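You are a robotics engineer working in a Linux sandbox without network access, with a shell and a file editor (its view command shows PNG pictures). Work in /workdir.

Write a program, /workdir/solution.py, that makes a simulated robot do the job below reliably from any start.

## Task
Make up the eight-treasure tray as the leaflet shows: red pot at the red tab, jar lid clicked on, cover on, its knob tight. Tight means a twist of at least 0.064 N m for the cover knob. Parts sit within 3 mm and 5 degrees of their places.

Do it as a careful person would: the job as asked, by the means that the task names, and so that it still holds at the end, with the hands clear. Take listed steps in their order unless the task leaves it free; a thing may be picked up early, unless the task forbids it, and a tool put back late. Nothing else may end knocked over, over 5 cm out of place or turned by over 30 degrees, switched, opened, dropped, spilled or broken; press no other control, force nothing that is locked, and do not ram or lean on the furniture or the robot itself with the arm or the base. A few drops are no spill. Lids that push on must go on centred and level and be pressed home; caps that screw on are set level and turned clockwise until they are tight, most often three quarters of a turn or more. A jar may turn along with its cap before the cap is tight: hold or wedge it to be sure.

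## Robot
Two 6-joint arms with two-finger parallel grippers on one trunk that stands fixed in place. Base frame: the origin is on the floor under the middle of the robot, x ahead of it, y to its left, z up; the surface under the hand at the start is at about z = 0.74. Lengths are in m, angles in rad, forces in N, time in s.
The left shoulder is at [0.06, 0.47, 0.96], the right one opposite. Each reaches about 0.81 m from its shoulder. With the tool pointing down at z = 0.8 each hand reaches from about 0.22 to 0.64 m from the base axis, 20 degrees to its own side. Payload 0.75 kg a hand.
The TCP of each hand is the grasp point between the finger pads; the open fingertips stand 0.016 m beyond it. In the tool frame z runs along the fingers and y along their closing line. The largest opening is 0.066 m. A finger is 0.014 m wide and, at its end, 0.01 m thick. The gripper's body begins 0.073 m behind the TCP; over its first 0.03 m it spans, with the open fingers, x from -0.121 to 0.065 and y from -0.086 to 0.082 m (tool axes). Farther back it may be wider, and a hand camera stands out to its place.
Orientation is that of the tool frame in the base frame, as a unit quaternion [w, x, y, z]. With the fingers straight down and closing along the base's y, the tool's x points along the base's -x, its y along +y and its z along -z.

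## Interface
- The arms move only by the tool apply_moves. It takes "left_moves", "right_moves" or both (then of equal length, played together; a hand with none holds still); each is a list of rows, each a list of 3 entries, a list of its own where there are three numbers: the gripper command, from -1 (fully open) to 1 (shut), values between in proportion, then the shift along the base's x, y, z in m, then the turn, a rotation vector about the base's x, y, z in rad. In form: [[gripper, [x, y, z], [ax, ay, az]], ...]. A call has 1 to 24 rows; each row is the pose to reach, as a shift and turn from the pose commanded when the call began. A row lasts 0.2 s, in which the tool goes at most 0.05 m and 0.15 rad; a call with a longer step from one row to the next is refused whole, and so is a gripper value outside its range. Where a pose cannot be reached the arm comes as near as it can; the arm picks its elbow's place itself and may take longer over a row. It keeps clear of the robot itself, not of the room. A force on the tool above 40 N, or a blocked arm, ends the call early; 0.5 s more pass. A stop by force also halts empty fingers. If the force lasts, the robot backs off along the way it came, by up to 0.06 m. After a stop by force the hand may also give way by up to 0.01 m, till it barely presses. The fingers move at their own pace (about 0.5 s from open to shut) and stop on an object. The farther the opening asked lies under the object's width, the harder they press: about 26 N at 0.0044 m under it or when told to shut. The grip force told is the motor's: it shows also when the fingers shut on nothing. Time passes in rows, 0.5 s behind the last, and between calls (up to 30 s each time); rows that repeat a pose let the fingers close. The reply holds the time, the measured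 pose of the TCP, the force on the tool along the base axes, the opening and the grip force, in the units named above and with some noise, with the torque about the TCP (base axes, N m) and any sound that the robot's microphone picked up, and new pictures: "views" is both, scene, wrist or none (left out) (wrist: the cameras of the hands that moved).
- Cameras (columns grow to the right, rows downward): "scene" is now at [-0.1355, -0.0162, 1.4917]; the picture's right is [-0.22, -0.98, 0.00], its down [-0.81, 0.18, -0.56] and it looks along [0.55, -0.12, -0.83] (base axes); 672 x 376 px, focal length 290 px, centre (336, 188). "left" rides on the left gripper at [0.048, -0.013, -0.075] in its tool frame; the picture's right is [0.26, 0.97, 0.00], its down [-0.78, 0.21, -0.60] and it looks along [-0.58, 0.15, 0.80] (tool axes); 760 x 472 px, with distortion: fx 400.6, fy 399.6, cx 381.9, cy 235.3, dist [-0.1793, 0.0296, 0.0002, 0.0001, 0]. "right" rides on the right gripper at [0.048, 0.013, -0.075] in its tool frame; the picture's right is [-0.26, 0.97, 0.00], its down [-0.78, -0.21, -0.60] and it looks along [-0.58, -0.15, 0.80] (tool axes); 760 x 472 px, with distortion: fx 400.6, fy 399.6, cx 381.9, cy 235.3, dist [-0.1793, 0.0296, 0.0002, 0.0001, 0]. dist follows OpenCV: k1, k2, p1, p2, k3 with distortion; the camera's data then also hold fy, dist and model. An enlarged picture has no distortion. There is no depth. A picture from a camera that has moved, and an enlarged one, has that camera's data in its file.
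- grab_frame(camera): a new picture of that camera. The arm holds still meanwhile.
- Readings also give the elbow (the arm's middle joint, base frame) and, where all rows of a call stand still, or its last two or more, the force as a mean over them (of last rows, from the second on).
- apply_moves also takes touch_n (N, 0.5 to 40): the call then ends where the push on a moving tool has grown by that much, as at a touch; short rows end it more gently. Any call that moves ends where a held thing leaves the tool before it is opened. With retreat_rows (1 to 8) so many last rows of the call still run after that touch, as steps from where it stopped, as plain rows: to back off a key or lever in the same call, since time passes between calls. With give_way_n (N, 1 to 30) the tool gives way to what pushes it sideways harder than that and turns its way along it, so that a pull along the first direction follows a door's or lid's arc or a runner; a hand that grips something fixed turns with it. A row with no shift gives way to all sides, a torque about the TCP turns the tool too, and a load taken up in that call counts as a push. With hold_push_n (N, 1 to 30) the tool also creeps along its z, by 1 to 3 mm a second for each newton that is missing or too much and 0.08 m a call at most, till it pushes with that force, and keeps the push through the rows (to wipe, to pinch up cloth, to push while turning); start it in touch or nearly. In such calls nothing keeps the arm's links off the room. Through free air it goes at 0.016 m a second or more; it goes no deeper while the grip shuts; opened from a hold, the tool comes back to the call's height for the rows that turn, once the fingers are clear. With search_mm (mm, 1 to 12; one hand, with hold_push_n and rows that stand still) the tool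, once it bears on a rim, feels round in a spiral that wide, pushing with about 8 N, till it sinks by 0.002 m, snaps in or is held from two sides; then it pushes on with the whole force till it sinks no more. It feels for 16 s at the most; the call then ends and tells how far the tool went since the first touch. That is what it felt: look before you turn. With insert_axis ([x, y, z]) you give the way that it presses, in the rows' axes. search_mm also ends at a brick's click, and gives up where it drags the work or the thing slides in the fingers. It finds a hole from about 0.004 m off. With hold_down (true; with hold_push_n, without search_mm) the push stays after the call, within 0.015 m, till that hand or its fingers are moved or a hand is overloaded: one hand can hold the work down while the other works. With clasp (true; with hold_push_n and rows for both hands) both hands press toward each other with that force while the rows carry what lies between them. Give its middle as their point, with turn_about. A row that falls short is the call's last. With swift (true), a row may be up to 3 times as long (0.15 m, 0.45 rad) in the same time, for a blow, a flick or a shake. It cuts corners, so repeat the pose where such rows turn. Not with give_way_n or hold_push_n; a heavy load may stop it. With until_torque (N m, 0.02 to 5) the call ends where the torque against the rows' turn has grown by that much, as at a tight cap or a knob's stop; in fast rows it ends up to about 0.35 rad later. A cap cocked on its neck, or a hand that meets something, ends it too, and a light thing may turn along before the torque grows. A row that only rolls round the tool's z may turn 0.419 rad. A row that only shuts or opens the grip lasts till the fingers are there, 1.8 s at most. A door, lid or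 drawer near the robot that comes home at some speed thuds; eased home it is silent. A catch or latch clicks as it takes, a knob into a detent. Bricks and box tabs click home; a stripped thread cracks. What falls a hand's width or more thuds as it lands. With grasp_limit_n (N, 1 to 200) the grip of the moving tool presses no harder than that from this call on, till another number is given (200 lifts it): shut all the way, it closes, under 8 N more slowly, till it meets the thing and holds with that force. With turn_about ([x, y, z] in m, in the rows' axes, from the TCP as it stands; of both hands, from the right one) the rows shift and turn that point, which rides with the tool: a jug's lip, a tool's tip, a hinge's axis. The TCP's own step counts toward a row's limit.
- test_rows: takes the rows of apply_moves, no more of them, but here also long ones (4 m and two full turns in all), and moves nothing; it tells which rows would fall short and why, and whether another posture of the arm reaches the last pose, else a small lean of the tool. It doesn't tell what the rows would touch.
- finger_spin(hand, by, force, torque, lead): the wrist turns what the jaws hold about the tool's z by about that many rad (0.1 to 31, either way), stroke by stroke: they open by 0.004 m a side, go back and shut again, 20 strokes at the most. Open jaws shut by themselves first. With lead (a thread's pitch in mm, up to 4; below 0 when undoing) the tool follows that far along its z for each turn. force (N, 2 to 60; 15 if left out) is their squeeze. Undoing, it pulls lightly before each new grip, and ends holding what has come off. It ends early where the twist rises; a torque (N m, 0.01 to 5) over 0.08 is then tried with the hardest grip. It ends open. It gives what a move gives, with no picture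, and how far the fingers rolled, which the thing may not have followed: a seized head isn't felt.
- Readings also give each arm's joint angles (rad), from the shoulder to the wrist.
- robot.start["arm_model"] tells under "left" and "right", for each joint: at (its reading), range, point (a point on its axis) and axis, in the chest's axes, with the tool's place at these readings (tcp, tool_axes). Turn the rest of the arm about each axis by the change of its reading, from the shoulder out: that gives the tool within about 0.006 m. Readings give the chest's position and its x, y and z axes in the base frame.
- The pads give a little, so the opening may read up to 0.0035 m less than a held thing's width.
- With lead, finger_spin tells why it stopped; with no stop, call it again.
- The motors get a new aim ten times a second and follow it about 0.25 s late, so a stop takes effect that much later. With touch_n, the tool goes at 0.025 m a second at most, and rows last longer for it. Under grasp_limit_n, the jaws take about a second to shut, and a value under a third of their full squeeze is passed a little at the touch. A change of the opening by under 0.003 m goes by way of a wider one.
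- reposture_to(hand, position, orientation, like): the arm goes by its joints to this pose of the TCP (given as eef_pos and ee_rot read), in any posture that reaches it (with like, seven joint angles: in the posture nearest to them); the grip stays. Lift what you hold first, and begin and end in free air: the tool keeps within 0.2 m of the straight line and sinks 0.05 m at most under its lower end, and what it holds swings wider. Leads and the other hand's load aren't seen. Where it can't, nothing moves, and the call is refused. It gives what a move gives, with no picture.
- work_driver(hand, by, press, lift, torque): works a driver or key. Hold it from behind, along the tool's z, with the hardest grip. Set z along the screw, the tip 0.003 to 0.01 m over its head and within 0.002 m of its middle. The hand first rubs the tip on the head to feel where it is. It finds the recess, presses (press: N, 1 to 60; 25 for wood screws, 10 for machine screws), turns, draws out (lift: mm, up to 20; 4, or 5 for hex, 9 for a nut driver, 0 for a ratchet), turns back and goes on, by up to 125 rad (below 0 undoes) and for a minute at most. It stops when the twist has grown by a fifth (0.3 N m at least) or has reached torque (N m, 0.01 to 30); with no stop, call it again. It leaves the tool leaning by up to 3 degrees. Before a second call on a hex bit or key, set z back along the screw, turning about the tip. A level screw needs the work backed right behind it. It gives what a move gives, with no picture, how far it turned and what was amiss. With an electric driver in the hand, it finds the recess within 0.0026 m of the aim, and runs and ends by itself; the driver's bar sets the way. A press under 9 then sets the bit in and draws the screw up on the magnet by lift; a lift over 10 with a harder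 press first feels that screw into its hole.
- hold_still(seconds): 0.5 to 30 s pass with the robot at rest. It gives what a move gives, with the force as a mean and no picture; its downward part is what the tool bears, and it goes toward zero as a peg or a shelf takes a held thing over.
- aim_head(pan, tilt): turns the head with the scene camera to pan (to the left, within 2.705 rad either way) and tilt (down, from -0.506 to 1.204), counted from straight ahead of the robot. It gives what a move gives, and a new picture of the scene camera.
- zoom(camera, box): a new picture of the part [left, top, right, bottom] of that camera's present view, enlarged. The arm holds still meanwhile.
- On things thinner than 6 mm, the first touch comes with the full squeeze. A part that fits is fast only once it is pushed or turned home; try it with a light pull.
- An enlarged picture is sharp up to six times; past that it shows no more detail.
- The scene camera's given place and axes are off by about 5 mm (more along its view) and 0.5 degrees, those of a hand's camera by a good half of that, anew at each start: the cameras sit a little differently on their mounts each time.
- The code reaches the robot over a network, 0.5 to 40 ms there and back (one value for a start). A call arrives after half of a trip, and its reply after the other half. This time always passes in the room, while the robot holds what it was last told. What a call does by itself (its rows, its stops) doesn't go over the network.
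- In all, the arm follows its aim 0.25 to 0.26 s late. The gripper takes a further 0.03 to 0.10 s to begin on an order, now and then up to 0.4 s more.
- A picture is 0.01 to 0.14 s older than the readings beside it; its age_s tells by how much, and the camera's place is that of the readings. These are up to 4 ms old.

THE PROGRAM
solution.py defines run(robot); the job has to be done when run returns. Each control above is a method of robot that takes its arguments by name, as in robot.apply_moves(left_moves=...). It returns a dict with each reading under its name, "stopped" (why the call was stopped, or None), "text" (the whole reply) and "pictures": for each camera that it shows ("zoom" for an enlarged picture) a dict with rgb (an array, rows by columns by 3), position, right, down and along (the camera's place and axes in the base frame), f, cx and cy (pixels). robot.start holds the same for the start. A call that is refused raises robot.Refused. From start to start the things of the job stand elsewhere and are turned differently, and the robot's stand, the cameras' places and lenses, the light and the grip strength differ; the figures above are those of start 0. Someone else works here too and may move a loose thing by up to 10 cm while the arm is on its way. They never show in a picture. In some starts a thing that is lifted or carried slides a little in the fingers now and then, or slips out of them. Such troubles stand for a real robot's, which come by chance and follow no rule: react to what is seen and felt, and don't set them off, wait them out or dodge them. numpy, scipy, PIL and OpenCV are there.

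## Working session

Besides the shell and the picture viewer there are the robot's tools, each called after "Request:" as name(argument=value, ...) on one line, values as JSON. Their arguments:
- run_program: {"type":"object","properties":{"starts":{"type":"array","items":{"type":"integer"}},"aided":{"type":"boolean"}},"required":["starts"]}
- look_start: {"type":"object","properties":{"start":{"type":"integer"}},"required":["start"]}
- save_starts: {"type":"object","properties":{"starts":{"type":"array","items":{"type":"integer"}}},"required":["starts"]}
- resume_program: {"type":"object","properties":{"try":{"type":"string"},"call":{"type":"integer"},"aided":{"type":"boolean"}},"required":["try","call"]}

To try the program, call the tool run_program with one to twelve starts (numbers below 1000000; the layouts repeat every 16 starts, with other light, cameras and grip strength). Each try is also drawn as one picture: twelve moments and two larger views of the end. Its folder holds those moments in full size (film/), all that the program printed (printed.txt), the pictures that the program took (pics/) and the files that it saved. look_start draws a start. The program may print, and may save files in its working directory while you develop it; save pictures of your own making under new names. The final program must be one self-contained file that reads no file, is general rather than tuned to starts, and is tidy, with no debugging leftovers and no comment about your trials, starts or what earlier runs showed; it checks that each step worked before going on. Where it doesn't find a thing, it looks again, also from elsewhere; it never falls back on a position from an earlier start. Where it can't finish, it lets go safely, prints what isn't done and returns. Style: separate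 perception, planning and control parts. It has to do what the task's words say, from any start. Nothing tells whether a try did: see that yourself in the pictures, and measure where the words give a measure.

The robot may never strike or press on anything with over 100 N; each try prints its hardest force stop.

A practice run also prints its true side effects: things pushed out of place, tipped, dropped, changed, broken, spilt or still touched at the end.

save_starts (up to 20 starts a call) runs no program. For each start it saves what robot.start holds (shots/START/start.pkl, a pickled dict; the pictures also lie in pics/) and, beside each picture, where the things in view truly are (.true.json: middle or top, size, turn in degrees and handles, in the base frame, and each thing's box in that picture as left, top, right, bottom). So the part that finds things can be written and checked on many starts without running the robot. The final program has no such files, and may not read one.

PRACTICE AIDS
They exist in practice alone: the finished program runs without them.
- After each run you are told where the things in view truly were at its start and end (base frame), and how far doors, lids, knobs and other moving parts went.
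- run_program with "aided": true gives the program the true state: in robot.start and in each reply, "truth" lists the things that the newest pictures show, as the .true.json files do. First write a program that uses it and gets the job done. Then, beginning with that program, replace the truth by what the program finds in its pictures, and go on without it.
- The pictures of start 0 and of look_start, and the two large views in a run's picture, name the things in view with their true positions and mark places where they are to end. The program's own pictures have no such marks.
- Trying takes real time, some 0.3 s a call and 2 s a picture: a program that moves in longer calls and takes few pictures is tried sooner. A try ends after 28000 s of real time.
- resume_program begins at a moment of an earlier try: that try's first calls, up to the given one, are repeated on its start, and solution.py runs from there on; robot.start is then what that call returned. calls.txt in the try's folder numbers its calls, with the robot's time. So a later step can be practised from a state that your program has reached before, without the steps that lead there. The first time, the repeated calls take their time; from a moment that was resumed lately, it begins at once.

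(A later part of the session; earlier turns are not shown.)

Request:
run_program(starts=[70,72,74,76,77,78], aided=true)

```text
start 70: the program ran to its end; ended at 593 s after 438 calls; force stops 0; side effects: none; picture: runs/025_start70/film.png
truly, at the start (base frame, m): lacquer tray middle [0.505, 0.025, 0.755], turned -90.0 degrees; red snack pot middle [0.319, -0.077, 0.765], turned -90.0 degrees; teal snack pot middle [0.475, -0.199, 0.765], turned -129.0 degrees; orange snack pot middle [0.319, 0.414, 0.765], turned -117.0 degrees; purple snack pot middle [0.326, 0.148, 0.765], turned -95.0 degrees; yellow snack pot middle [0.591, -0.165, 0.765], turned -93.0 degrees; blue snack pot middle [0.316, 0.032, 0.765], turned -89.0 degrees; pink snack pot middle [0.349, -0.189, 0.765], turned -156.0 degrees; green snack pot middle [0.323, 0.294, 0.765], turned -91.0 degrees; seed jar middle [0.376, -0.326, 0.763], turned -72.0 degrees; tray cover middle [0.521, 0.3, 0.767], turned -90.0 degrees; jar lid middle [0.499, -0.317, 0.746], turned 94.0 degrees; cover knob middle [0.568, -0.277, 0.753], turned -57.0 degrees; side board middle [0.47, -0.52, 0.795], turned -90.0 degrees; label rail middle [0.428, -0.52, 0.771], turned -90.0 degrees; cone shelf middle [0.331, -0.52, 0.757], turned -90.0 degrees
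truly, at the end (base frame, m): lacquer tray middle [0.485, 0.054, 0.755], turned -90.0 degrees; red snack pot middle [0.423, 0.055, 0.771], turned -90.0 degrees; teal snack pot middle [0.443, 0.004, 0.771], turned -45.0 degrees; orange snack pot middle [0.494, -0.017, 0.771], turned -1.0 degrees; purple snack pot middle [0.544, 0.003, 0.771], turned 45.0 degrees; yellow snack pot middle [0.373, -0.075, 0.765], turned 15.0 degrees; blue snack pot middle [0.316, 0.032, 0.765], turned -89.0 degrees; pink snack pot middle [0.349, -0.189, 0.765], turned -156.0 degrees; green snack pot middle [0.323, 0.294, 0.765], turned -91.0 degrees; seed jar middle [0.493, 0.054, 0.769], turned 59.0 degrees; tray cover middle [0.521, 0.3, 0.767], turned -90.0 degrees; jar lid middle [0.493, 0.054, 0.792], turned -117.0 degrees; cover knob middle [0.568, -0.277, 0.753], turned -57.0 degrees; express label middle [0.437, 0.63, 0.815], turned -90.0 degrees; cone shelf middle [0.331, -0.52, 0.757], turned -90.0 degrees; shelf rest middle [0.331, -0.52, 0.747], turned -90.0 degrees
truly, parts that move: gift box right inner wall turns from 90 (shut) to 0 (open) degrees: 0 at the start, 0 to 0 on the way, 0 at the end
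Planning anew: the teal pot has been moved.
Could not put the yellow pot in its place: the fingers did not get round the yellow pot.
Could not put the yellow pot in its place: the fingers did not get round the yellow pot.
Could not put the yellow pot in its place: the fingers shut to 11.2 mm on the yellow pot.
Could not put the yellow pot in its place: the fingers did not get round the yellow pot.
Could not put the yellow pot in its place: the fingers did not get round the yellow pot.
Could not put the yellow pot in its place: the fingers did not get round the yellow pot.
Could not put the yellow pot in its place: the fingers did not get round the yellow pot.
Could not put the yellow pot in its place: the fingers did not get round the yellow pot.
Could not put the yellow pot in its place: the fingers shut to 11.1 mm on the yellow pot.
Not done: put the yellow pot in its place; put the blue pot in its place; put the pink pot in its place; put the green pot in its place; put the cover in its place; put the cover knob in its place; tighten the cover knob.

start 72: the program ran to its end; ended at 1325 s after 993 calls; force stops 0; side effects: none; picture: runs/025_start72/film.png
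truly, at the start (base frame, m): lacquer tray middle [0.505, -0.025, 0.755], turned -90.0 degrees; red snack pot middle [0.331, -0.127, 0.765], turned -87.0 degrees; teal snack pot middle [0.454, -0.219, 0.765], turned -104.0 degrees; orange snack pot middle [0.329, 0.319, 0.765], turned 93.0 degrees; purple snack pot middle [0.33, 0.096, 0.765], turned -92.0 degrees; yellow snack pot middle [0.566, -0.231, 0.765], turned -92.0 degrees; blue snack pot middle [0.324, -0.023, 0.765], turned -93.0 degrees; pink snack pot middle [0.318, -0.255, 0.765], turned -74.0 degrees; green snack pot middle [0.315, 0.208, 0.765], turned -95.0 degrees; seed jar middle [0.309, -0.355, 0.763], turned -93.0 degrees; tray cover middle [0.516, 0.236, 0.767], turned -91.0 degrees; jar lid middle [0.438, -0.352, 0.746], turned 48.0 degrees; cover knob middle [0.558, -0.325, 0.753], turned 142.0 degrees; side board middle [0.47, -0.57, 0.795], turned -90.0 degrees; label rail middle [0.428, -0.57, 0.771], turned -90.0 degrees; cone shelf middle [0.331, -0.57, 0.757], turned -90.0 degrees
truly, at the end (base frame, m): lacquer tray middle [0.503, -0.028, 0.755], turned -90.0 degrees; red snack pot middle [0.441, -0.027, 0.771], turned -90.0 degrees; teal snack pot middle [0.462, -0.078, 0.771], turned -45.0 degrees; orange snack pot middle [0.51, -0.099, 0.771], turned 0.0 degrees; purple snack pot middle [0.561, -0.079, 0.771], turned 44.0 degrees; yellow snack pot middle [0.582, -0.029, 0.771], turned 89.0 degrees; blue snack pot middle [0.561, 0.022, 0.771], turned 135.0 degrees; pink snack pot middle [0.512, 0.042, 0.771], turned 180.0 degrees; green snack pot middle [0.462, 0.021, 0.771], turned -135.0 degrees; seed jar middle [0.511, -0.029, 0.769], turned 42.0 degrees; tray cover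 middle [0.511, -0.028, 0.789], turned -46.0 degrees; jar lid middle [0.511, -0.029, 0.792], turned 138.0 degrees; cover knob middle [0.511, -0.028, 0.82], turned -158.0 degrees; express label middle [0.437, 0.58, 0.815], turned -90.0 degrees; cone shelf middle [0.331, -0.57, 0.757], turned -90.0 degrees; shelf rest middle [0.331, -0.57, 0.747], turned -90.0 degrees
truly, parts that move: gift box right inner wall turns from 90 (shut) to 0 (open) degrees: 0 at the start, 0 to 0 on the way, 0 at the end; gift box right wall top turns from 90 (shut) to 0 (open) degrees: 0 at the start, 0 to 0 on the way, 0 at the end
Could not put the yellow pot in its place: the fingers shut to 0.0 mm on the yellow pot.
The tray is made up and its knob is tight.

start 74: the program ran to its end; ended at 1021 s after 698 calls; force stops 0; side effects: none; picture: runs/025_start74/film.png
truly, at the start (base frame, m): lacquer tray middle [0.504, 0.075, 0.755], turned -90.0 degrees; red snack pot middle [0.322, -0.029, 0.765], turned -73.0 degrees; teal snack pot middle [0.47, -0.102, 0.765], turned -89.0 degrees; orange snack pot middle [0.31, 0.436, 0.765], turned -93.0 degrees; purple snack pot middle [0.322, 0.199, 0.765], turned -93.0 degrees; yellow snack pot middle [0.581, -0.181, 0.765], turned -18.0 degrees; blue snack pot middle [0.33, 0.084, 0.765], turned -94.0 degrees; pink snack pot middle [0.306, -0.162, 0.765], turned 178.0 degrees; green snack pot middle [0.31, 0.323, 0.765], turned -89.0 degrees; seed jar middle [0.365, -0.276, 0.763], turned -84.0 degrees; tray cover middle [0.521, 0.35, 0.767], turned -90.0 degrees; jar lid middle [0.486, -0.284, 0.746], turned 82.0 degrees; cover knob middle [0.701, -0.275, 0.753], turned -56.0 degrees
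truly, at the end (base frame, m): lacquer tray middle [0.503, 0.076, 0.755], turned -90.0 degrees; red snack pot middle [0.441, 0.076, 0.771], turned -91.0 degrees; teal snack pot middle [0.461, 0.027, 0.771], turned -45.0 degrees; orange snack pot middle [0.511, 0.005, 0.771], turned -1.0 degrees; purple snack pot middle [0.561, 0.026, 0.771], turned 45.0 degrees; yellow snack pot middle [0.583, 0.075, 0.771], turned 89.0 degrees; blue snack pot middle [0.561, 0.125, 0.771], turned 135.0 degrees; pink snack pot middle [0.512, 0.145, 0.771], turned 180.0 degrees; green snack pot middle [0.462, 0.125, 0.771], turned -135.0 degrees; seed jar middle [0.511, 0.075, 0.769], turned 37.0 degrees; tray cover middle [0.511, 0.076, 0.789], turned -92.0 degrees; jar lid middle [0.511, 0.075, 0.792], turned -145.0 degrees; cover knob middle [0.511, 0.076, 0.82], turned -57.0 degrees; express label middle [0.437, 0.68, 0.815], turned -90.0 degrees; cone shelf middle [0.331, -0.47, 0.757], turned -90.0 degrees; shelf rest middle [0.331, -0.47, 0.747], turned -90.0 degrees
truly, parts that move: gift box right inner wall turns from 90 (shut) to 0 (open) degrees: 0 at the start, 0 to 0 on the way, 0 at the end
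Could not put the seed jar in its place: the right arm was stopped: stopped in row 3 (right hand): the held thing left the tool; the commanded pose is now the measured one.
The tray is made up and its knob is tight.

start 76: the program ran to its end; ended at 512 s after 390 calls; force stops 6, the hardest at 46 N; side effects: none; picture: runs/025_start76/film.png
truly, at the start (base frame, m): lacquer tray middle [0.505, -0.025, 0.755], turned -90.0 degrees; red snack pot middle [0.33, -0.128, 0.765], turned -87.0 degrees; teal snack pot middle [0.437, -0.243, 0.765], turned -83.0 degrees; orange snack pot middle [0.325, 0.392, 0.765], turned -110.0 degrees; purple snack pot middle [0.323, 0.094, 0.765], turned -89.0 degrees; yellow snack pot middle [0.541, -0.268, 0.765], turned -99.0 degrees; blue snack pot middle [0.325, -0.016, 0.765], turned -85.0 degrees; pink snack pot middle [0.333, -0.262, 0.765], turned -90.0 degrees; green snack pot middle [0.31, 0.232, 0.765], turned -97.0 degrees; seed jar middle [0.37, -0.368, 0.763], turned 44.0 degrees; tray cover middle [0.513, 0.244, 0.767], turned -89.0 degrees; jar lid middle [0.471, -0.373, 0.746], turned 164.0 degrees; cover knob middle [0.587, -0.37, 0.753], turned -40.0 degrees; cone shelf middle [0.331, -0.57, 0.757], turned -90.0 degrees; side board middle [0.47, -0.57, 0.795], turned -90.0 degrees; label rail middle [0.428, -0.57, 0.771], turned -90.0 degrees
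truly, at the end (base frame, m): lacquer tray middle [0.506, -0.023, 0.755], turned -90.0 degrees; red snack pot middle [0.445, -0.023, 0.771], turned -90.0 degrees; teal snack pot middle [0.464, -0.074, 0.771], turned -45.0 degrees; orange snack pot middle [0.34, 0.356, 0.765], turned -157.0 degrees; purple snack pot middle [0.323, 0.094, 0.765], turned -89.0 degrees; yellow snack pot middle [0.541, -0.268, 0.765], turned -99.0 degrees; blue snack pot middle [0.32, -0.017, 0.765], turned -86.0 degrees; pink snack pot middle [0.333, -0.262, 0.765], turned -90.0 degrees; green snack pot middle [0.31, 0.232, 0.765], turned -97.0 degrees; seed jar middle [0.514, -0.024, 0.769], turned -4.0 degrees; tray cover middle [0.513, 0.244, 0.767], turned -89.0 degrees; jar lid middle [0.514, -0.024, 0.792], turned -40.0 degrees; cover knob middle [0.587, -0.37, 0.753], turned -40.0 degrees; express label middle [0.437, 0.58, 0.815], turned -90.0 degrees; cone shelf middle [0.331, -0.57, 0.757], turned -90.0 degrees; shelf rest middle [0.331, -0.57, 0.747], turned -90.0 degrees
truly, parts that move: gift box right inner wall turns from 90 (shut) to 0 (open) degrees: 0 at the start, 0 to 0 on the way, 0 at the end; gift box right wall top turns from 90 (shut) to 0 (open) degrees: 0 at the start, 0 to 0 on the way, 0 at the end
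Could not put the orange pot in its place: the left arm was stopped: stopped in row 24 (left hand): the held thing left the tool; the commanded pose is now the measured one.
Could not set the orange pot upright: the left arm was stopped: stopped in row 11 (left hand): the force on the tool passed its limit at 45 N (the readings are from after the stop); the commanded pose is now the measured one.
Could not set the orange pot upright: the left arm was stopped: stopped in row 11 (left hand): the force on the tool passed its limit at 44 N (the readings are from after the stop); the commanded pose is now the measured one.
Could not set the orange pot upright: the left arm was stopped: stopped in row 11 (left hand): the force on the tool passed its limit at 45 N (the readings are from after the stop); the commanded pose is now the measured one.
Could not set the orange pot upright: the left arm was stopped: stopped in row 10 (left hand): the force on the tool passed its limit at 44 N (the readings are from after the stop); the commanded pose is now the measured one.
Could not set the orange pot upright: the fingers did not get round the orange pot.
Could not set the orange pot upright: the left arm was stopped: stopped in row 10 (left hand): the force on the tool passed its limit at 46 N (the readings are from after the stop); the commanded pose is now the measured one.
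Could not set the orange pot upright: the fingers did not get round the orange pot.
Could not set the orange pot upright: the left arm was stopped: stopped in row 10 (left hand): the force on the tool passed its limit at 46 N (the readings are from after the stop); the commanded pose is now the measured one.
Not done: set the orange pot upright; put the orange pot in its place; put the purple pot in its place; put the yellow pot in its place; put the blue pot in its place; put the pink pot in its place; put the green pot in its place; put the cover in its place; put the cover knob in its place; tighten the cover knob.

start 77: the program ran to its end; ended at 1296 s after 975 calls; force stops 0; side effects: none; picture: runs/025_start77/film.png
truly, at the start (base frame, m): lacquer tray middle [0.505, -0.025, 0.755], turned -90.0 degrees; red snack pot middle [0.329, -0.134, 0.765], turned -89.0 degrees; teal snack pot middle [0.51, -0.253, 0.765], turned 0.0 degrees; orange snack pot middle [0.284, 0.319, 0.765], turned 160.0 degrees; purple snack pot middle [0.31, 0.092, 0.765], turned -87.0 degrees; yellow snack pot middle [0.72, -0.315, 0.765], turned -123.0 degrees; blue snack pot middle [0.319, -0.023, 0.765], turned -99.0 degrees; pink snack pot middle [0.366, -0.27, 0.765], turned -174.0 degrees; green snack pot middle [0.34, 0.207, 0.765], turned -90.0 degrees; seed jar middle [0.394, -0.364, 0.763], turned -77.0 degrees; tray cover middle [0.521, 0.25, 0.767], turned -90.0 degrees; jar lid middle [0.527, -0.351, 0.746], turned 71.0 degrees; cover knob middle [0.725, -0.406, 0.753], turned 25.0 degrees; leaflet middle [0.748, -0.005, 0.873], turned -90.0 degrees
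truly, at the end (base frame, m): lacquer tray middle [0.487, -0.054, 0.755], turned -90.0 degrees; red snack pot middle [0.425, -0.054, 0.771], turned -91.0 degrees; teal snack pot middle [0.445, -0.104, 0.771], turned -46.0 degrees; orange snack pot middle [0.495, -0.125, 0.771], turned -1.0 degrees; purple snack pot middle [0.545, -0.105, 0.771], turned 45.0 degrees; yellow snack pot middle [0.566, -0.055, 0.771], turned 90.0 degrees; blue snack pot middle [0.546, -0.005, 0.771], turned 134.0 degrees; pink snack pot middle [0.497, 0.016, 0.771], turned 180.0 degrees; green snack pot middle [0.445, -0.004, 0.771], turned -135.0 degrees; seed jar middle [0.495, -0.055, 0.769], turned -108.0 degrees; tray cover middle [0.496, -0.054, 0.789], turned -2.0 degrees; jar lid middle [0.495, -0.055, 0.792], turned 52.0 degrees; cover knob middle [0.496, -0.054, 0.82], turned 42.0 degrees; express label middle [0.437, 0.58, 0.815], turned -90.0 degrees; cone shelf middle [0.331, -0.57, 0.757], turned -90.0 degrees; shelf rest middle [0.331, -0.57, 0.747], turned -90.0 degrees
truly, parts that move: gift box right inner wall turns from 90 (shut) to 0 (open) degrees: 0 at the start, 0 to 0 on the way, 0 at the end; gift box right wall top turns from 90 (shut) to 0 (open) degrees: 0 at the start, 0 to 0 on the way, 0 at the end
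The tray is made up and its knob is tight.

start 78: the program ran to its end; ended at 1191 s after 905 calls; force stops 0; side effects: none; picture: runs/025_start78/film.png
truly, at the start (base frame, m): lacquer tray middle [0.505, -0.125, 0.755], turned -90.0 degrees; red snack pot middle [0.314, -0.234, 0.765], turned -87.0 degrees; teal snack pot middle [0.432, -0.343, 0.765], turned -93.0 degrees; orange snack pot middle [0.345, 0.284, 0.765], turned 179.0 degrees; purple snack pot middle [0.314, -0.012, 0.765], turned -91.0 degrees; yellow snack pot middle [0.579, -0.32, 0.765], turned -174.0 degrees; blue snack pot middle [0.325, -0.119, 0.765], turned -97.0 degrees; pink snack pot middle [0.327, -0.35, 0.765], turned -87.0 degrees; green snack pot middle [0.313, 0.141, 0.765], turned -91.0 degrees; seed jar middle [0.356, -0.461, 0.763], turned -92.0 degrees; tray cover middle [0.521, 0.15, 0.767], turned -90.0 degrees; jar lid middle [0.504, -0.462, 0.746], turned 162.0 degrees; cover knob middle [0.658, -0.475, 0.753], turned -163.0 degrees; cone shelf middle [0.331, -0.67, 0.757], turned -90.0 degrees; label rail middle [0.428, -0.67, 0.771], turned -90.0 degrees; side board middle [0.47, -0.67, 0.795], turned -90.0 degrees
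truly, at the end (base frame, m): lacquer tray middle [0.499, -0.128, 0.755], turned -91.0 degrees; red snack pot middle [0.438, -0.127, 0.771], turned -91.0 degrees; teal snack pot middle [0.458, -0.177, 0.771], turned -46.0 degrees; orange snack pot middle [0.507, -0.199, 0.771], turned -1.0 degrees; purple snack pot middle [0.557, -0.179, 0.771], turned 44.0 degrees; yellow snack pot middle [0.578, -0.13, 0.771], turned 89.0 degrees; blue snack pot middle [0.559, -0.079, 0.771], turned 134.0 degrees; pink snack pot middle [0.509, -0.058, 0.771], turned 180.0 degrees; green snack pot middle [0.459, -0.078, 0.771], turned -135.0 degrees; seed jar middle [0.509, -0.129, 0.769], turned -87.0 degrees; tray cover middle [0.508, -0.129, 0.789], turned -92.0 degrees; jar lid middle [0.509, -0.129, 0.792], turned 155.0 degrees; cover knob middle [0.508, -0.129, 0.82], turned -165.0 degrees; express label middle [0.437, 0.48, 0.815], turned -90.0 degrees; gift box right wall top middle [0.314, 0.575, 0.741], turned to 0.0 degrees (shut 90.0, open 0.0); gift box right inner wall middle [0.314, 0.536, 0.741], turned to 0.0 degrees (shut 90.0, open 0.0)
truly, parts that move: gift box right wall top turns from 90 (shut) to 0 (open) degrees: 0 at the start, 0 to 0 on the way, 0 at the end; gift box right inner wall turns from 90 (shut) to 0 (open) degrees: 0 at the start, 0 to 0 on the way, 0 at the end
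The tray is made up and its knob is tight.
```

```bash
cd /workdir; grep -n "yellow pot" runs/025_start70/dev.txt | head -3; awk '/reach yellow pot/{f=1} f' runs/025_start70/dev.txt | cut -c1-250 | head -75
```

```text
28:  look010 t=78 right corr [-0.9 -0.4 -1.4] [ 0.4 -0.1  0.3] sd [0.5 0.6 0.1] tra:425/478 red:12/12 tea:40/40 pur:19/19 pin:26/26 cov:487/492 jar:101/141 AMISS ['yellow pot'] 1.1s
30:  look011 t=80 right corr [0.3 0.2 0. ] [ 0.  -0.1  0. ] sd [0.4 0.5 0.1] tra:425/468 red:16/16 tea:48/48 pur:24/24 blu:14/14 pin:34/35 cov:482/489 jar:90/138 AMISS ['yellow pot'] 1.4s
35:  look012 t=102 right corr [-0.5 -0.8  0.4] [-0.1  0.1  0. ] sd [0.4 0.4 0.1] tra:511/557 red:16/16 tea:48/48 pur:24/24 blu:14/14 pin:35/35 cov:603/657 jar:117/151 AMISS ['yellow pot'] 1.0s
[234] reach yellow pot right lean 10 [ 424.7 -106.7    0. ] [  0.   0. 135.]
  look045 t=328 right corr [0.3 0.6 0.3] [-0.  -0.2  0.2] sd [1.1 1.1 0.8] tra:50/50 tea:31/34 ora:52/54 yel:47/98  0.4s
  glance [] 0.2s
  look046 t=330 right corr [-0.1  0.6 -0.7] [ 0.1  0.  -0.1] sd [1.5 1.1 0.5] tra:28/28 yel:39/79  0.3s
    settle 1.7 -> [ 0.1  0.5  0.3  0.9 -1.   0.7] in 4
    settle 6.2 -> [ -4.9  -2.2 -10.8 -13.4  23.6  -1.3] in 2
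PRINT 247 Could not put the yellow pot in its place: the fingers did not get round the yellow pot.
[247] get_clear 
[255] survey 2.1s
      yellow pot est [ 588.7 -177.4   -0. ] [   0.    -0.  -115.6] true ([0.6, -0.165, 0.765], -93.0, 0, [0.74, 0.791])
[255] take 
[255] reach yellow pot right lean -15 [372.1 -76.8   0. ] [  0.   0. 105.]
  look047 t=353 right corr [-2.5  0.3 -0.2] [-0.2  0.4 -0.2] sd [0.7 0.8 0.8] tra:46/71 tea:31/36 ora:96/97 yel:99/138 kno:20/20  0.3s
  glance [] 0.2s
  look048 t=355 right corr [-0.1 -0.3  0.5] [-0.   0.1 -0.1] sd [0.7 0.8 0.6] tra:38/43 ora:26/26 yel:89/124 kno:25/26  0.3s
    settle 1.6 -> [ 0.5  0.3  2.   1.3 -7.1 -0.8] in 1
    settle 6.6 -> [ -4.6  -2.3 -10.3 -14.6  22.4   3.2] in 2
PRINT 264 Could not put the yellow pot in its place: the fingers did not get round the yellow pot.
[264] get_clear 
[272] survey 2.2s
      yellow pot est [ 596.4 -177.3   -0. ] [   0.   -0. -115.] true ([0.609, -0.164, 0.765], -92.0, 0, [0.74, 0.791])
[272] take 
[272] reach yellow pot right lean -20 [340.7 -78.7   0. ] [  0.   0. 135.]
  look049 t=379 right corr [-1.9 -0.2 -0.9] [-0.1  0.4  0.1] sd [0.7 0.9 0.6] tra:50/54 ora:49/49 yel:86/148 kno:62/70  0.5s
  glance [] 0.3s
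  look050 t=381 right corr [-0.3 -0.1  0.1] [ 0.  0. -0.] sd [0.8 0.8 0.5] tra:22/23 yel:78/138 kno:62/66  0.3s
    settle 2.0 -> [-0.3  0.5 -0.5 -1.3  0.  -0.3] in 1
    settle 1.6 -> [-0.4 -1.2 -2.1 -2.6 -0.9 -0.7] in 2
PRINT 283 Could not put the yellow pot in its place: the fingers shut to 11.2 mm on the yellow pot.
[283] get_clear 
[292] survey 2.2s
[292] take 
[292] reach yellow pot right lean 15 [335.5 -68.2   0. ] [  0.   0. 150.]
  look051 t=405 right corr [ 1.2 -0.2 -0.1] [-0.  -0.5  0.2] sd [1.1 1.1 0.7] tra:46/53 ora:66/67 pur:75/78 yel:48/103  0.5s
  glance [] 0.2s
  look052 t=407 right corr [-0.4  0.3 -0.3] [0.  0.  0.1] sd [1.1 1.1 0.5] tra:37/38 pur:29/29 yel:37/83  0.5s
    settle 1.8 -> [ 0.6 -0.2  2.3  3.2 -3.8 -1.4] in 1
    settle 5.4 -> [-3.3 -1.5 -9.5 -8.9 18.4  0.8] in 2
PRINT 301 Could not put the yellow pot in its place: the fingers did not get round the yellow pot.
[301] get_clear 
[309] survey 2.2s
      yellow pot est [ 604.7 -177.4   -0. ] [   0.    -0.  -138.1] true ([0.621, -0.17, 0.765], -115.0, 0, [0.74, 0.791])
[309] take 
[309] reach yellow pot right lean 15 [335.5 -68.2   0. ] [  0.   0. 150.]
  look053 t=428 right corr [-0.3  0.4 -0.1] [ 0.1 -0.1  0.1] sd [1.1 1.  0.6] tra:52/53 ora:58/58 pur:69/73 yel:50/122  0.4s
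  glance [] 0.3s
  look054 t=430 right corr [-0.   0.1  0.1] [ 0.  0. -0.] sd [1.1 1.1 0.5] tra:36/37 pur:23/24 yel:37/81  0.4s
    settle 1.6 -> [ 0.3 -0.3  1.1  3.7 -1.4 -4.1] in 1
    settle 5.3 -> [-3.2 -1.7 -9.7 -9.9 20.8  2.6] in 2
PRINT 318 Could not put the yellow pot in its place: the fingers did not get round the yellow pot.
[318] get_clear 
[326] survey 2.2s
      yellow pot est [ 610.7 -179.6   -0. ] [   0.    -0.  -137.9] true ([0.627, -0.172, 0.765], -115.0, 0, [0.74, 0.791])
[326] take 
[326] reach yellow pot right lean -20 [372.1 -76.8   0. ] [  0.   0. 105.]
  look055 t=453 right corr [0.6 1.  1.7] [ 0.1 -0.6  0.3] sd [1.  1.  0.7] tra:78/92 tea:81/81 ora:132/133 pur:140/144 yel:98/139  0.4s
  glance [] 0.3s
  look056 t=455 right corr [-0.4  0.2 -0.6] [-0.   0.1  0. ] sd [1.1 0.9 0.7] tra:67/67 ora:52/54 pur:29/30 yel:82/120  0.4s
    settle 1.4 -> [-0.1  0.5 -0.6 -1.7  3.3  1.5] in 1
    settle 5.1 -> [ -4.1  -1.5 -10.3  -9.3  16.5  -2.9] in 2
PRINT 336 Could not put the yellow pot in its place: the fingers did not get round the yellow pot.
[336] get_clear 
[345] survey 2.3s
      yellow pot est [ 618.7 -181.3   -0. ] [   0.    -0.  -135.6] true ([0.636, -0.174, 0.765], -112.0, 0, [0.74, 0.791])
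[345] take 
[345] reach yellow pot right lean -20 [372.1 -76.8   0. ] [  0.   0. 105.]
  look057 t=480 right corr [-0.7  0.4  0.1] [-0.  0.  0.] sd [1.  0.9 0.7] tra:95/116 tea:68/72 ora:132/132 pur:129/131 yel:97/139 kno:0/16  0.3s
  glance [] 0.2s
  look058 t=482 right corr [-2.2  0.4 -0.9] [ 0.   0.4 -0.3] sd [0.8 0.9 0.6] tra:67/67 ora:47/48 pur:22/23 yel:82/117 kno:11/17  0.5s
    settle 1.7 -> [ 0.6  0.1  1.4 -2.6 -3.1  0.2] in 2
    settle 4.2 -> [-3.3 -1.4 -9.6 -9.2 21.5  0.8] in 2
PRINT 356 Could not put the yellow pot in its place: the fingers did not get round the yellow pot.
[356] get_clear 
[365] survey 2.1s
      yellow pot est [ 626.  -185.5   -0. ] [   0.   -0. -128.] true ([0.644, -0.177, 0.765], -105.0, 0, [0.74, 0.791])
```

```bash
cd /workdir && awk '/reach orange pot/{f=1} f' runs/025_start76/dev.txt | cut -c1-250 | head -48; cat dev/lk.py
```

```text
[141] reach orange pot left lean 20 [ 338.8 -113.9    0. ] [  -0.   -0. -165.]
  look028 t=186 left corr [-0.3 -0.7 -1.6] [-0.1  0.1 -0.2] sd [1.4 1.5 0.3] ora:205/205 cov:101/103  0.3s
  glance [] 0.1s
  look029 t=189 left corr [ 0.2 -0.2 -0.4] [ 0.2  0.  -0.2] sd [1.5 1.4 0.2] ora:146/149 cov:11/16  0.2s
    settle 1.5 -> [-0.8  0.  -0.4 -4.6  0.5  4.8] in 1
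    settle 0.7 -> [ 0.5 -0.3 -1.  -1.1  3.4  2.7] in 0
  look030 t=192 left corr [-0.  0.  0.] [-0. -0. -0.] sd [2.1 1.8 1.1] ora:124/135  0.2s
    take done gap 25.0 F [1.1, -1.4, 5.1] 
      orange pot est [327.9 384.9  -0.1] [ -0.1  -0.1 -20.5] true ([0.324, 0.392, 0.765], -110.0, 0, [0.74, 0.791])
  call 155 apply_moves stopped in row 24 (left hand): the held thing left the tool; the commanded pose is now the measured one ['stopped in row 24 (left hand): the held thing left the tool; the commanded pose is now the measured one']
PRINT 155 Could not put the orange pot in its place: the left arm was stopped: stopped in row 24 (left hand): the held thing left the tool; the commanded pose is now the measured one.
[155] get_clear 
[163] survey 15.3s
      orange pot est [359.6   7.3  30.2] [-61.4  63.1 -56.6] true ([0.362, 0.016, 0.775], 68.0, 97, [0.723, 0.826])
[163] take 
[163] reach orange pot left lean 0 [381.6 369.6  24.5] [-75.2  50.3 -17.7]
  look031 t=231 left corr [ 0.9 -0.   1.1] [0.1 0.1 0.4] sd [0.4 0.4 0.2] tra:342/381 red:223/224 tea:265/272 ora:127/210 pur:234/234 yel:254/321 blu:294/319 pin:89/93 gre:107/109 cov:338/338 kno:31/32  1.6s
  glance [] 0.3s
  look032 t=234 left corr [-0.1 -0.4  0.4] [ 0.  -0.1 -0.1] sd [0.4 0.4 0.2] tra:323/347 red:158/161 tea:196/200 ora:131/205 pur:220/220 yel:259/313 blu:302/323 pin:96/100 gre:111/113 cov:283/308  1.3s
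    settle 3.0 -> [-0.2 -0.3  0.6  0.7 -1.2  4.2] in 2
    settle 0.8 -> [ 0.  -0.4  1.7 -0.7  0.2 -2.8] in 0
  look033 t=241 left corr [ 0.1 -0.1  0.3] [-0.1  0.   0.1] sd [0.5 0.5 0.2] tra:169/195 red:53/55 tea:78/83 ora:97/111 yel:60/62 blu:67/71 pin:18/18 cov:46/46  0.4s
    take done gap 33.2 F [-0.3, -0.2, 5.1] 
      orange pot est [357.7   8.7  32.9] [-60.5  61.  -56.5] true ([0.362, 0.016, 0.774], 66.0, 98, [0.722, 0.827])
  look034 t=248 left corr [-0.1  0.8 -0.7] [ 0.2  0.  -0.2] sd [1.1 0.8 0.7] ora:99/109 gre:70/78 cov:186/186  0.3s
  glance [] 0.2s
[191] let_go 
  look035 t=264 left corr [-0.3 -0.4 -0.6] [ 0.  -0.1  0. ] sd [0.8 0.6 0.3] ora:219/283 gre:243/253 cov:786/787  0.5s
    let_go done gap 48.1 F [0.1, 0.2, -2.2] rel [ 2.6  0.6 -0.4] [ 0.3 -0.3 -0.2]
      orange pot est [382.9 367.8  23. ] [-75.1  49.8 -17.7] true ([0.385, 0.381, 0.765], 135.0, 90, [0.711, 0.818])
[196] take 
[196] reach orange pot left lean -50 [346.  399.5   0. ] [ 0.  0. 90.]
  look036 t=271 left corr [-1.1  0.5  0.9] [ 0.3 -0.3  0. ] sd [1.  0.8 0.3] ora:177/272 pur:58/64 gre:321/339 cov:490/491  0.7s
  glance [] 0.2s
  look037 t=273 left corr [0.2 0.1 0.3] [ 0.  -0.2 -0.1] sd [0.8 0.7 0.3] ora:199/269 pur:27/27 gre:316/337 cov:510/518  0.5s
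    settle 4.0 -> [-0.3  0.  -0.2  4.9 -2.9  1.5] in 1
  call 206 apply_moves stopped in row 11 (left hand): the force on the tool passed its limit at 45 N (the readings are from after the stop); the commanded pose is now the measured one ['stops so far: 1, the hardest at 45 N', 'stopped in row 11 (left 
PRINT 206 Could not set the orange pot upright: the left arm was stopped: stopped in row 11 (left hand): the force on the tool passed its limit at 45 N (the readings are from after the stop); the commanded pose is now the measured one.
[206] get_clear 
  call 207 apply_moves None ['stops so far: 1, the hardest at 45 N']
  call 208 apply_moves None ['stops so far: 1, the hardest at 45 N']
  call 209 reposture_to None ['stops so far: 1, the hardest at 45 N']
  call 210 apply_moves None ['stops so far: 1, the hardest at 45 N']
[214] survey 2.0s
[214] take 
[214] reach orange pot left lean -50 [346.  399.5   0. ] [ 0.  0. 90.]
  call 215 apply_moves None ['stops so far: 1, the hardest at 45 N']
  call 216 apply_moves None ['stops so far: 1, the hardest at 45 N']
import sys,cv2,numpy as np
d=sys.argv[1]; ims=[cv2.imread('/workdir/runs/%s/look%03d.jpg'%(d,int(i))) for i in sys.argv[2:]]
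h=max(im.shape[0] for im in ims); ims=[np.pad(im,((0,h-im.shape[0]),(0,0),(0,0))) for im in ims]
if len(ims)%2: ims.append(0*ims[0])
cv2.imwrite('/workdir/tmp/a.png',np.vstack([np.hstack(ims[k:k+2]) for k in range(0,len(ims),2)]))
```

```bash
cd /workdir && python3 dev/lk.py 025_start70 45 47 10 2; ls runs/025_start70/pics | head -20; head -8 runs/025_start70/dev.txt | cut -c1-250
```

```text
000_left.json
000_left.png
000_right.json
000_right.png
000_scene.json
000_scene.png
003_left.json
003_left.png
004_right.json
004_right.png
005_scene.json
005_scene.png
006_zoom.json
006_zoom.png
007_zoom.json
007_zoom.png
008_zoom.json
008_zoom.png
009_zoom.json
009_zoom.png
[9] survey 6.9s
  look001 t=16 left corr [ 5.2 -4.6 -1.6] [ 1.  -1.8 -0.2] sd [0.5 0.6 0.3] tra:253/274 ora:100/102 pur:40/40 gre:162/167 cov:548/557  1.0s
  look002 t=25 right corr [ 5.3 -1.7 -0.8] [-2.4 -2.8  6.8] sd [0.6 0.7 0.5] tra:132/170 red:12/12 tea:219/220 yel:156/202 blu:15/15 pin:79/83 jar:116/153 lid:16/16 kno:79/81  0.8s
[14] take 
[14] reach tray left lean -0 [499.2  49.9  -0. ] [  0.    0.  179.7]
  look003 t=37 left corr [ 0.7 -0.5  0.1] [ 0.3 -0.   0. ] sd [0.8 0.6 0.2] tra:122/136 pur:180/180 gre:75/79 cov:243/251  0.3s
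  glance [] 0.3s
  look004 t=40 left corr [ 0.3 -0.4  1. ] [-0.2  0.   0.1] sd [0.7 0.6 0.2] tra:73/85 pur:81/89 gre:11/13 cov:108/108  0.3s
```

View /workdir/tmp/a.png

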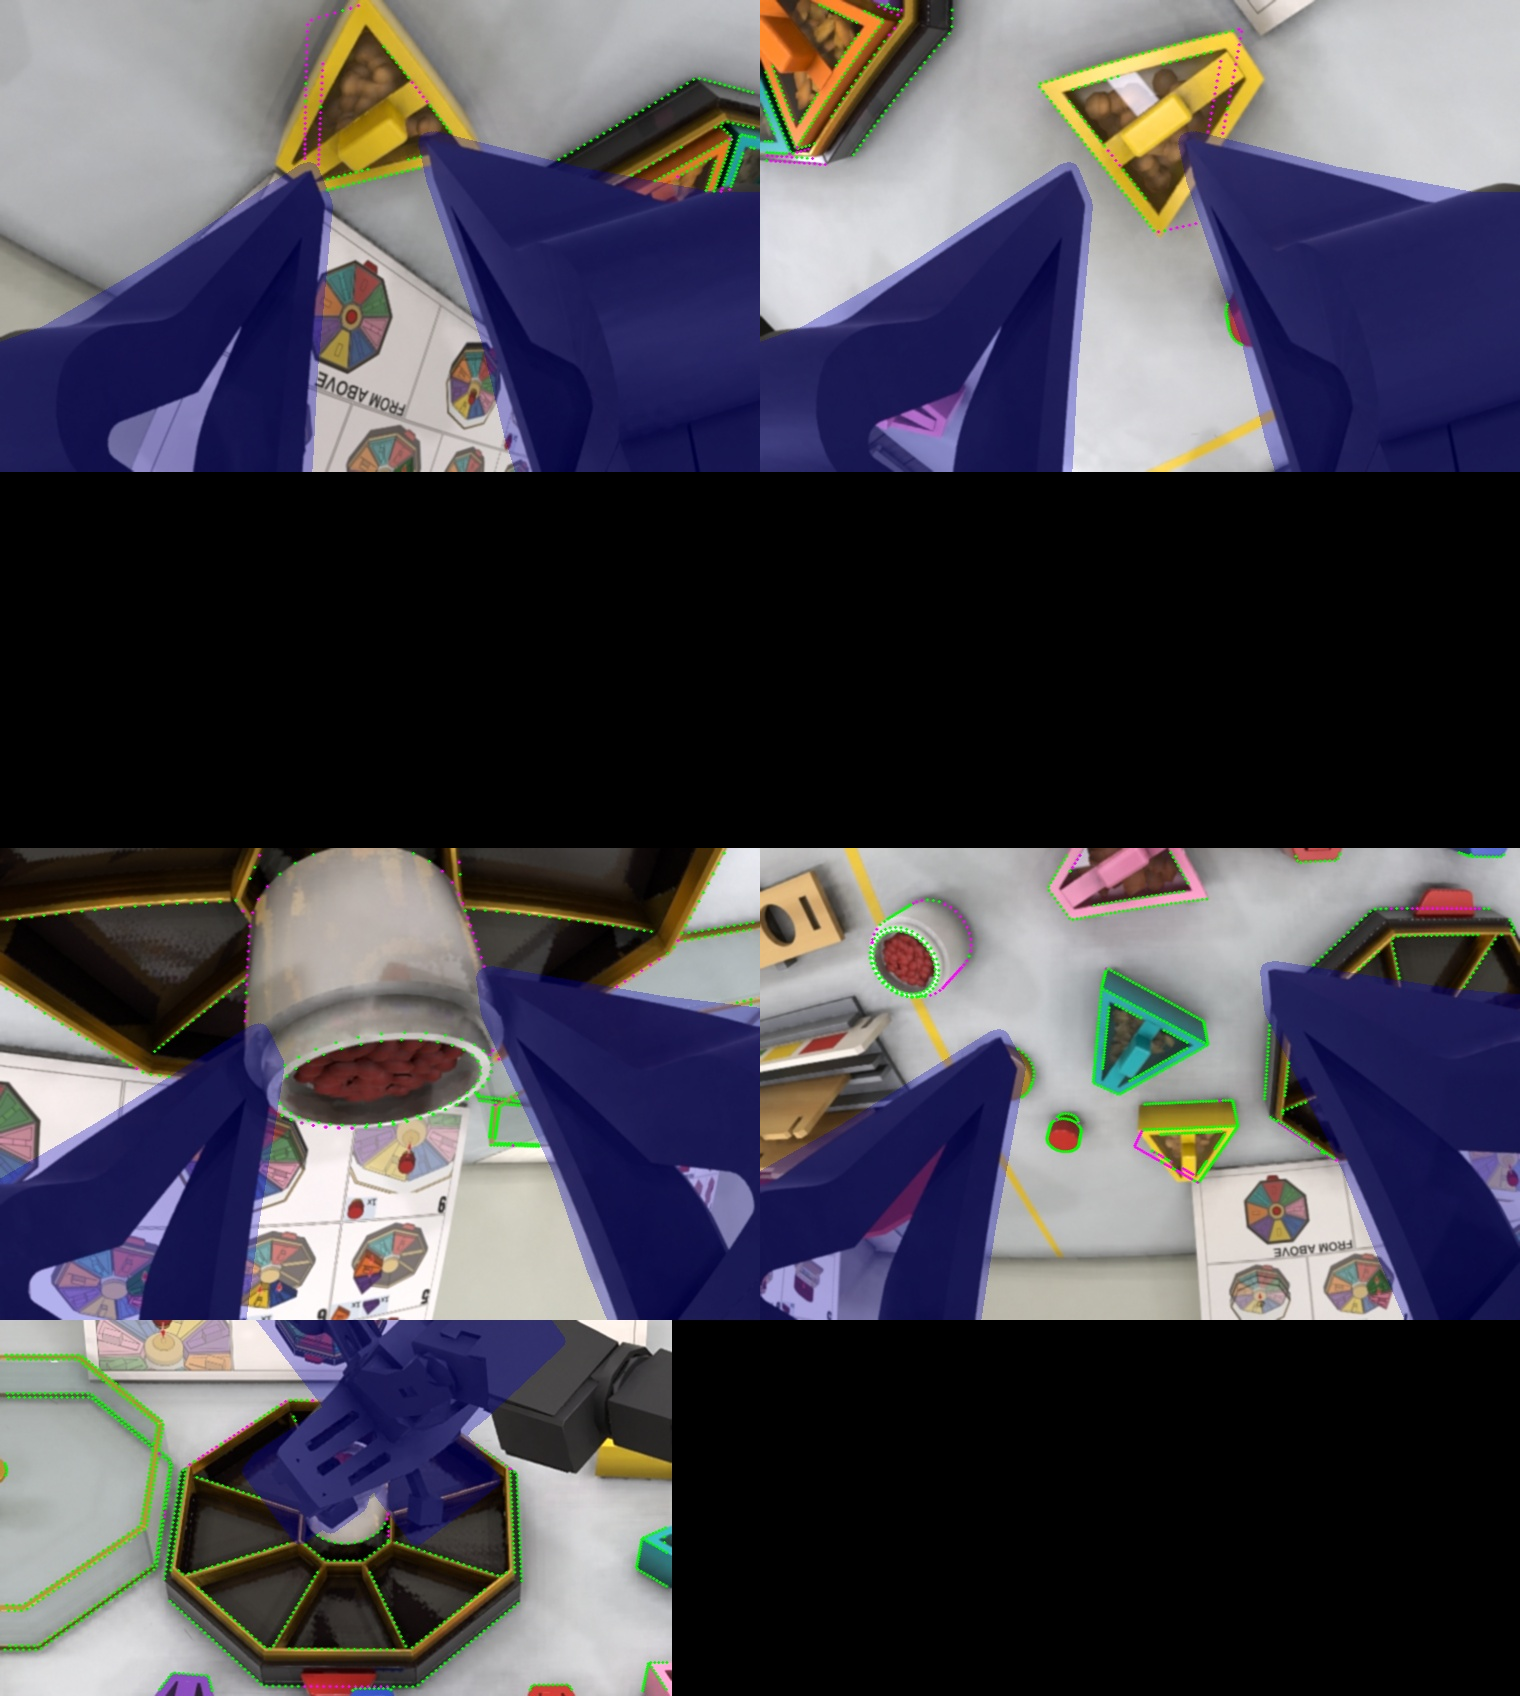

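```bash
cd /workdir && python3 dev/lk.py 025_start76 31 35 36 37; python3 -c "
import cv2; im=cv2.imread('/workdir/tmp/a.png'); cv2.imwrite('/workdir/tmp/a.png',cv2.resize(im,None,fx=0.9,fy=0.9,interpolation=cv2.INTER_AREA))"; grep -v "call 2\|call 3" runs/025_start76/dev.txt | awk '/\[214\] survey/{f=1} f' | cut -c1-210 | head -40
```

```text
[214] survey 2.0s
[214] take 
[214] reach orange pot left lean -50 [346.  399.5   0. ] [ 0.  0. 90.]
  look038 t=296 left corr [ 0.5  0.  -0.3] [-0.   0.2  0. ] sd [0.8 0.7 0.4] ora:220/306 pur:74/98 blu:13/32 gre:324/338 cov:458/463  0.6s
  glance [] 0.2s
  look039 t=298 left corr [-0.1 -0.1 -0. ] [ 0.  -0.1 -0. ] sd [0.7 0.6 0.3] ora:195/266 pur:72/74 gre:347/361 cov:518/522  0.5s
    settle 5.5 -> [-0.5  0.  -0.   1.5 -2.1 -2.1] in 1
PRINT 224 Could not set the orange pot upright: the left arm was stopped: stopped in row 11 (left hand): the force on the tool passed its limit at 44 N (the readings are from after the stop); the commanded pose
[224] get_clear 
[232] survey 1.9s
[232] take 
[232] reach orange pot left lean -50 [346.  399.5   0. ] [ 0.  0. 90.]
  look040 t=321 left corr [0.3 0.1 0.4] [-0.   0.1 -0. ] sd [0.8 0.7 0.4] ora:223/310 pur:86/111 blu:28/49 gre:321/339 cov:460/461  0.7s
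  glance [] 0.2s
  look041 t=324 left corr [-0.2 -0.2 -0.6] [-0.  0.  0.] sd [0.7 0.6 0.3] ora:188/269 pur:81/85 blu:12/25 gre:355/362 cov:517/522  0.6s
    settle 4.1 -> [-0.8  0.5 -0.4  0.7 -0.7 -3.7] in 1
PRINT 242 Could not set the orange pot upright: the left arm was stopped: stopped in row 11 (left hand): the force on the tool passed its limit at 45 N (the readings are from after the stop); the commanded pose
[242] get_clear 
[250] survey 1.7s
[250] take 
[250] reach orange pot left lean 0 [347.4 361.8  24.5] [-88.7  17.7  17.7]
  look042 t=346 left corr [ 0.4 -0.6 -0.8] [-0.1  0.1  0. ] sd [0.9 0.6 0.3] ora:214/278 gre:252/282 cov:849/855  0.5s
  glance [] 0.2s
  look043 t=348 left corr [0.2 0.1 0. ] [-0.  -0.1 -0.1] sd [0.7 0.6 0.2] ora:210/259 gre:239/270 cov:793/794  0.4s
    settle 2.2 -> [ 0.6  0.3  0.5 -1.4  1.4  3.8] in 1
    settle 0.5 -> [ 0.4 -0.1 -0.5  0.8  0.6 -0.4] in 0
  look044 t=353 left corr [-0.3 -0.   0.8] [-0.1  0.2  0.1] sd [1.  0.8 0.5] ora:55/66 cov:208/210 AMISS ['green pot'] 0.3s
    take done gap 33.2 F [0.3, -0.4, 6.8] 
      orange pot est [374.7 365.1  26.9] [-79.1  42.6  -9.8] true ([0.376, 0.38, 0.765], 145.0, 90, [0.711, 0.818])
  look045 t=358 left corr [0.4 0.7 0.3] [ 0.1 -0.  -0.3] sd [0.9 0.7 0.8] ora:61/76 gre:65/70 cov:162/186  0.2s
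  glance [] 0.2s
[276] let_go 
  look046 t=372 left corr [-0.3 -0.3 -1.1] [-0.2 -0.2  0.1] sd [0.7 0.6 0.4] ora:180/251 pur:23/23 gre:256/266 cov:565/595  0.4s
    let_go done gap 47.8 F [2.9, 0.1, -1.6] rel [ 3.5 -0.7 -0.8] [-0.5 -0.8 -0.3]
      orange pot est [350.9 360.9  23.9] [-89.1  16.7  18.2] true ([0.347, 0.377, 0.765], -179.0, 90, [0.711, 0.818])
[281] take 
[281] reach orange pot left lean -50 [372.1 399.2   0. ] [  0.   0. 105.]
  look047 t=380 left corr [-0.2 -0.5  0.7] [ 0.1  0.2 -0. ] sd [0.8 0.8 0.4] tra:39/43 red:57/91 tea:31/71 ora:114/235 pur:93/111 yel:22/23 blu:40/59 pin:37/39 gre:208/211 cov:525/559  1.4s
  glance [] 0.2s
  look048 t=383 left corr [0.1 0.7 0.3] [ 0.  -0.1 -0. ] sd [0.7 0.6 0.3] tra:77/102 red:60/89 tea:27/74 ora:144/239 pur:99/107 yel:97/141 blu:38/55 pin:108/128 gre:261/263 cov:628/651 AMISS ['cover knob'] 1.5s
```

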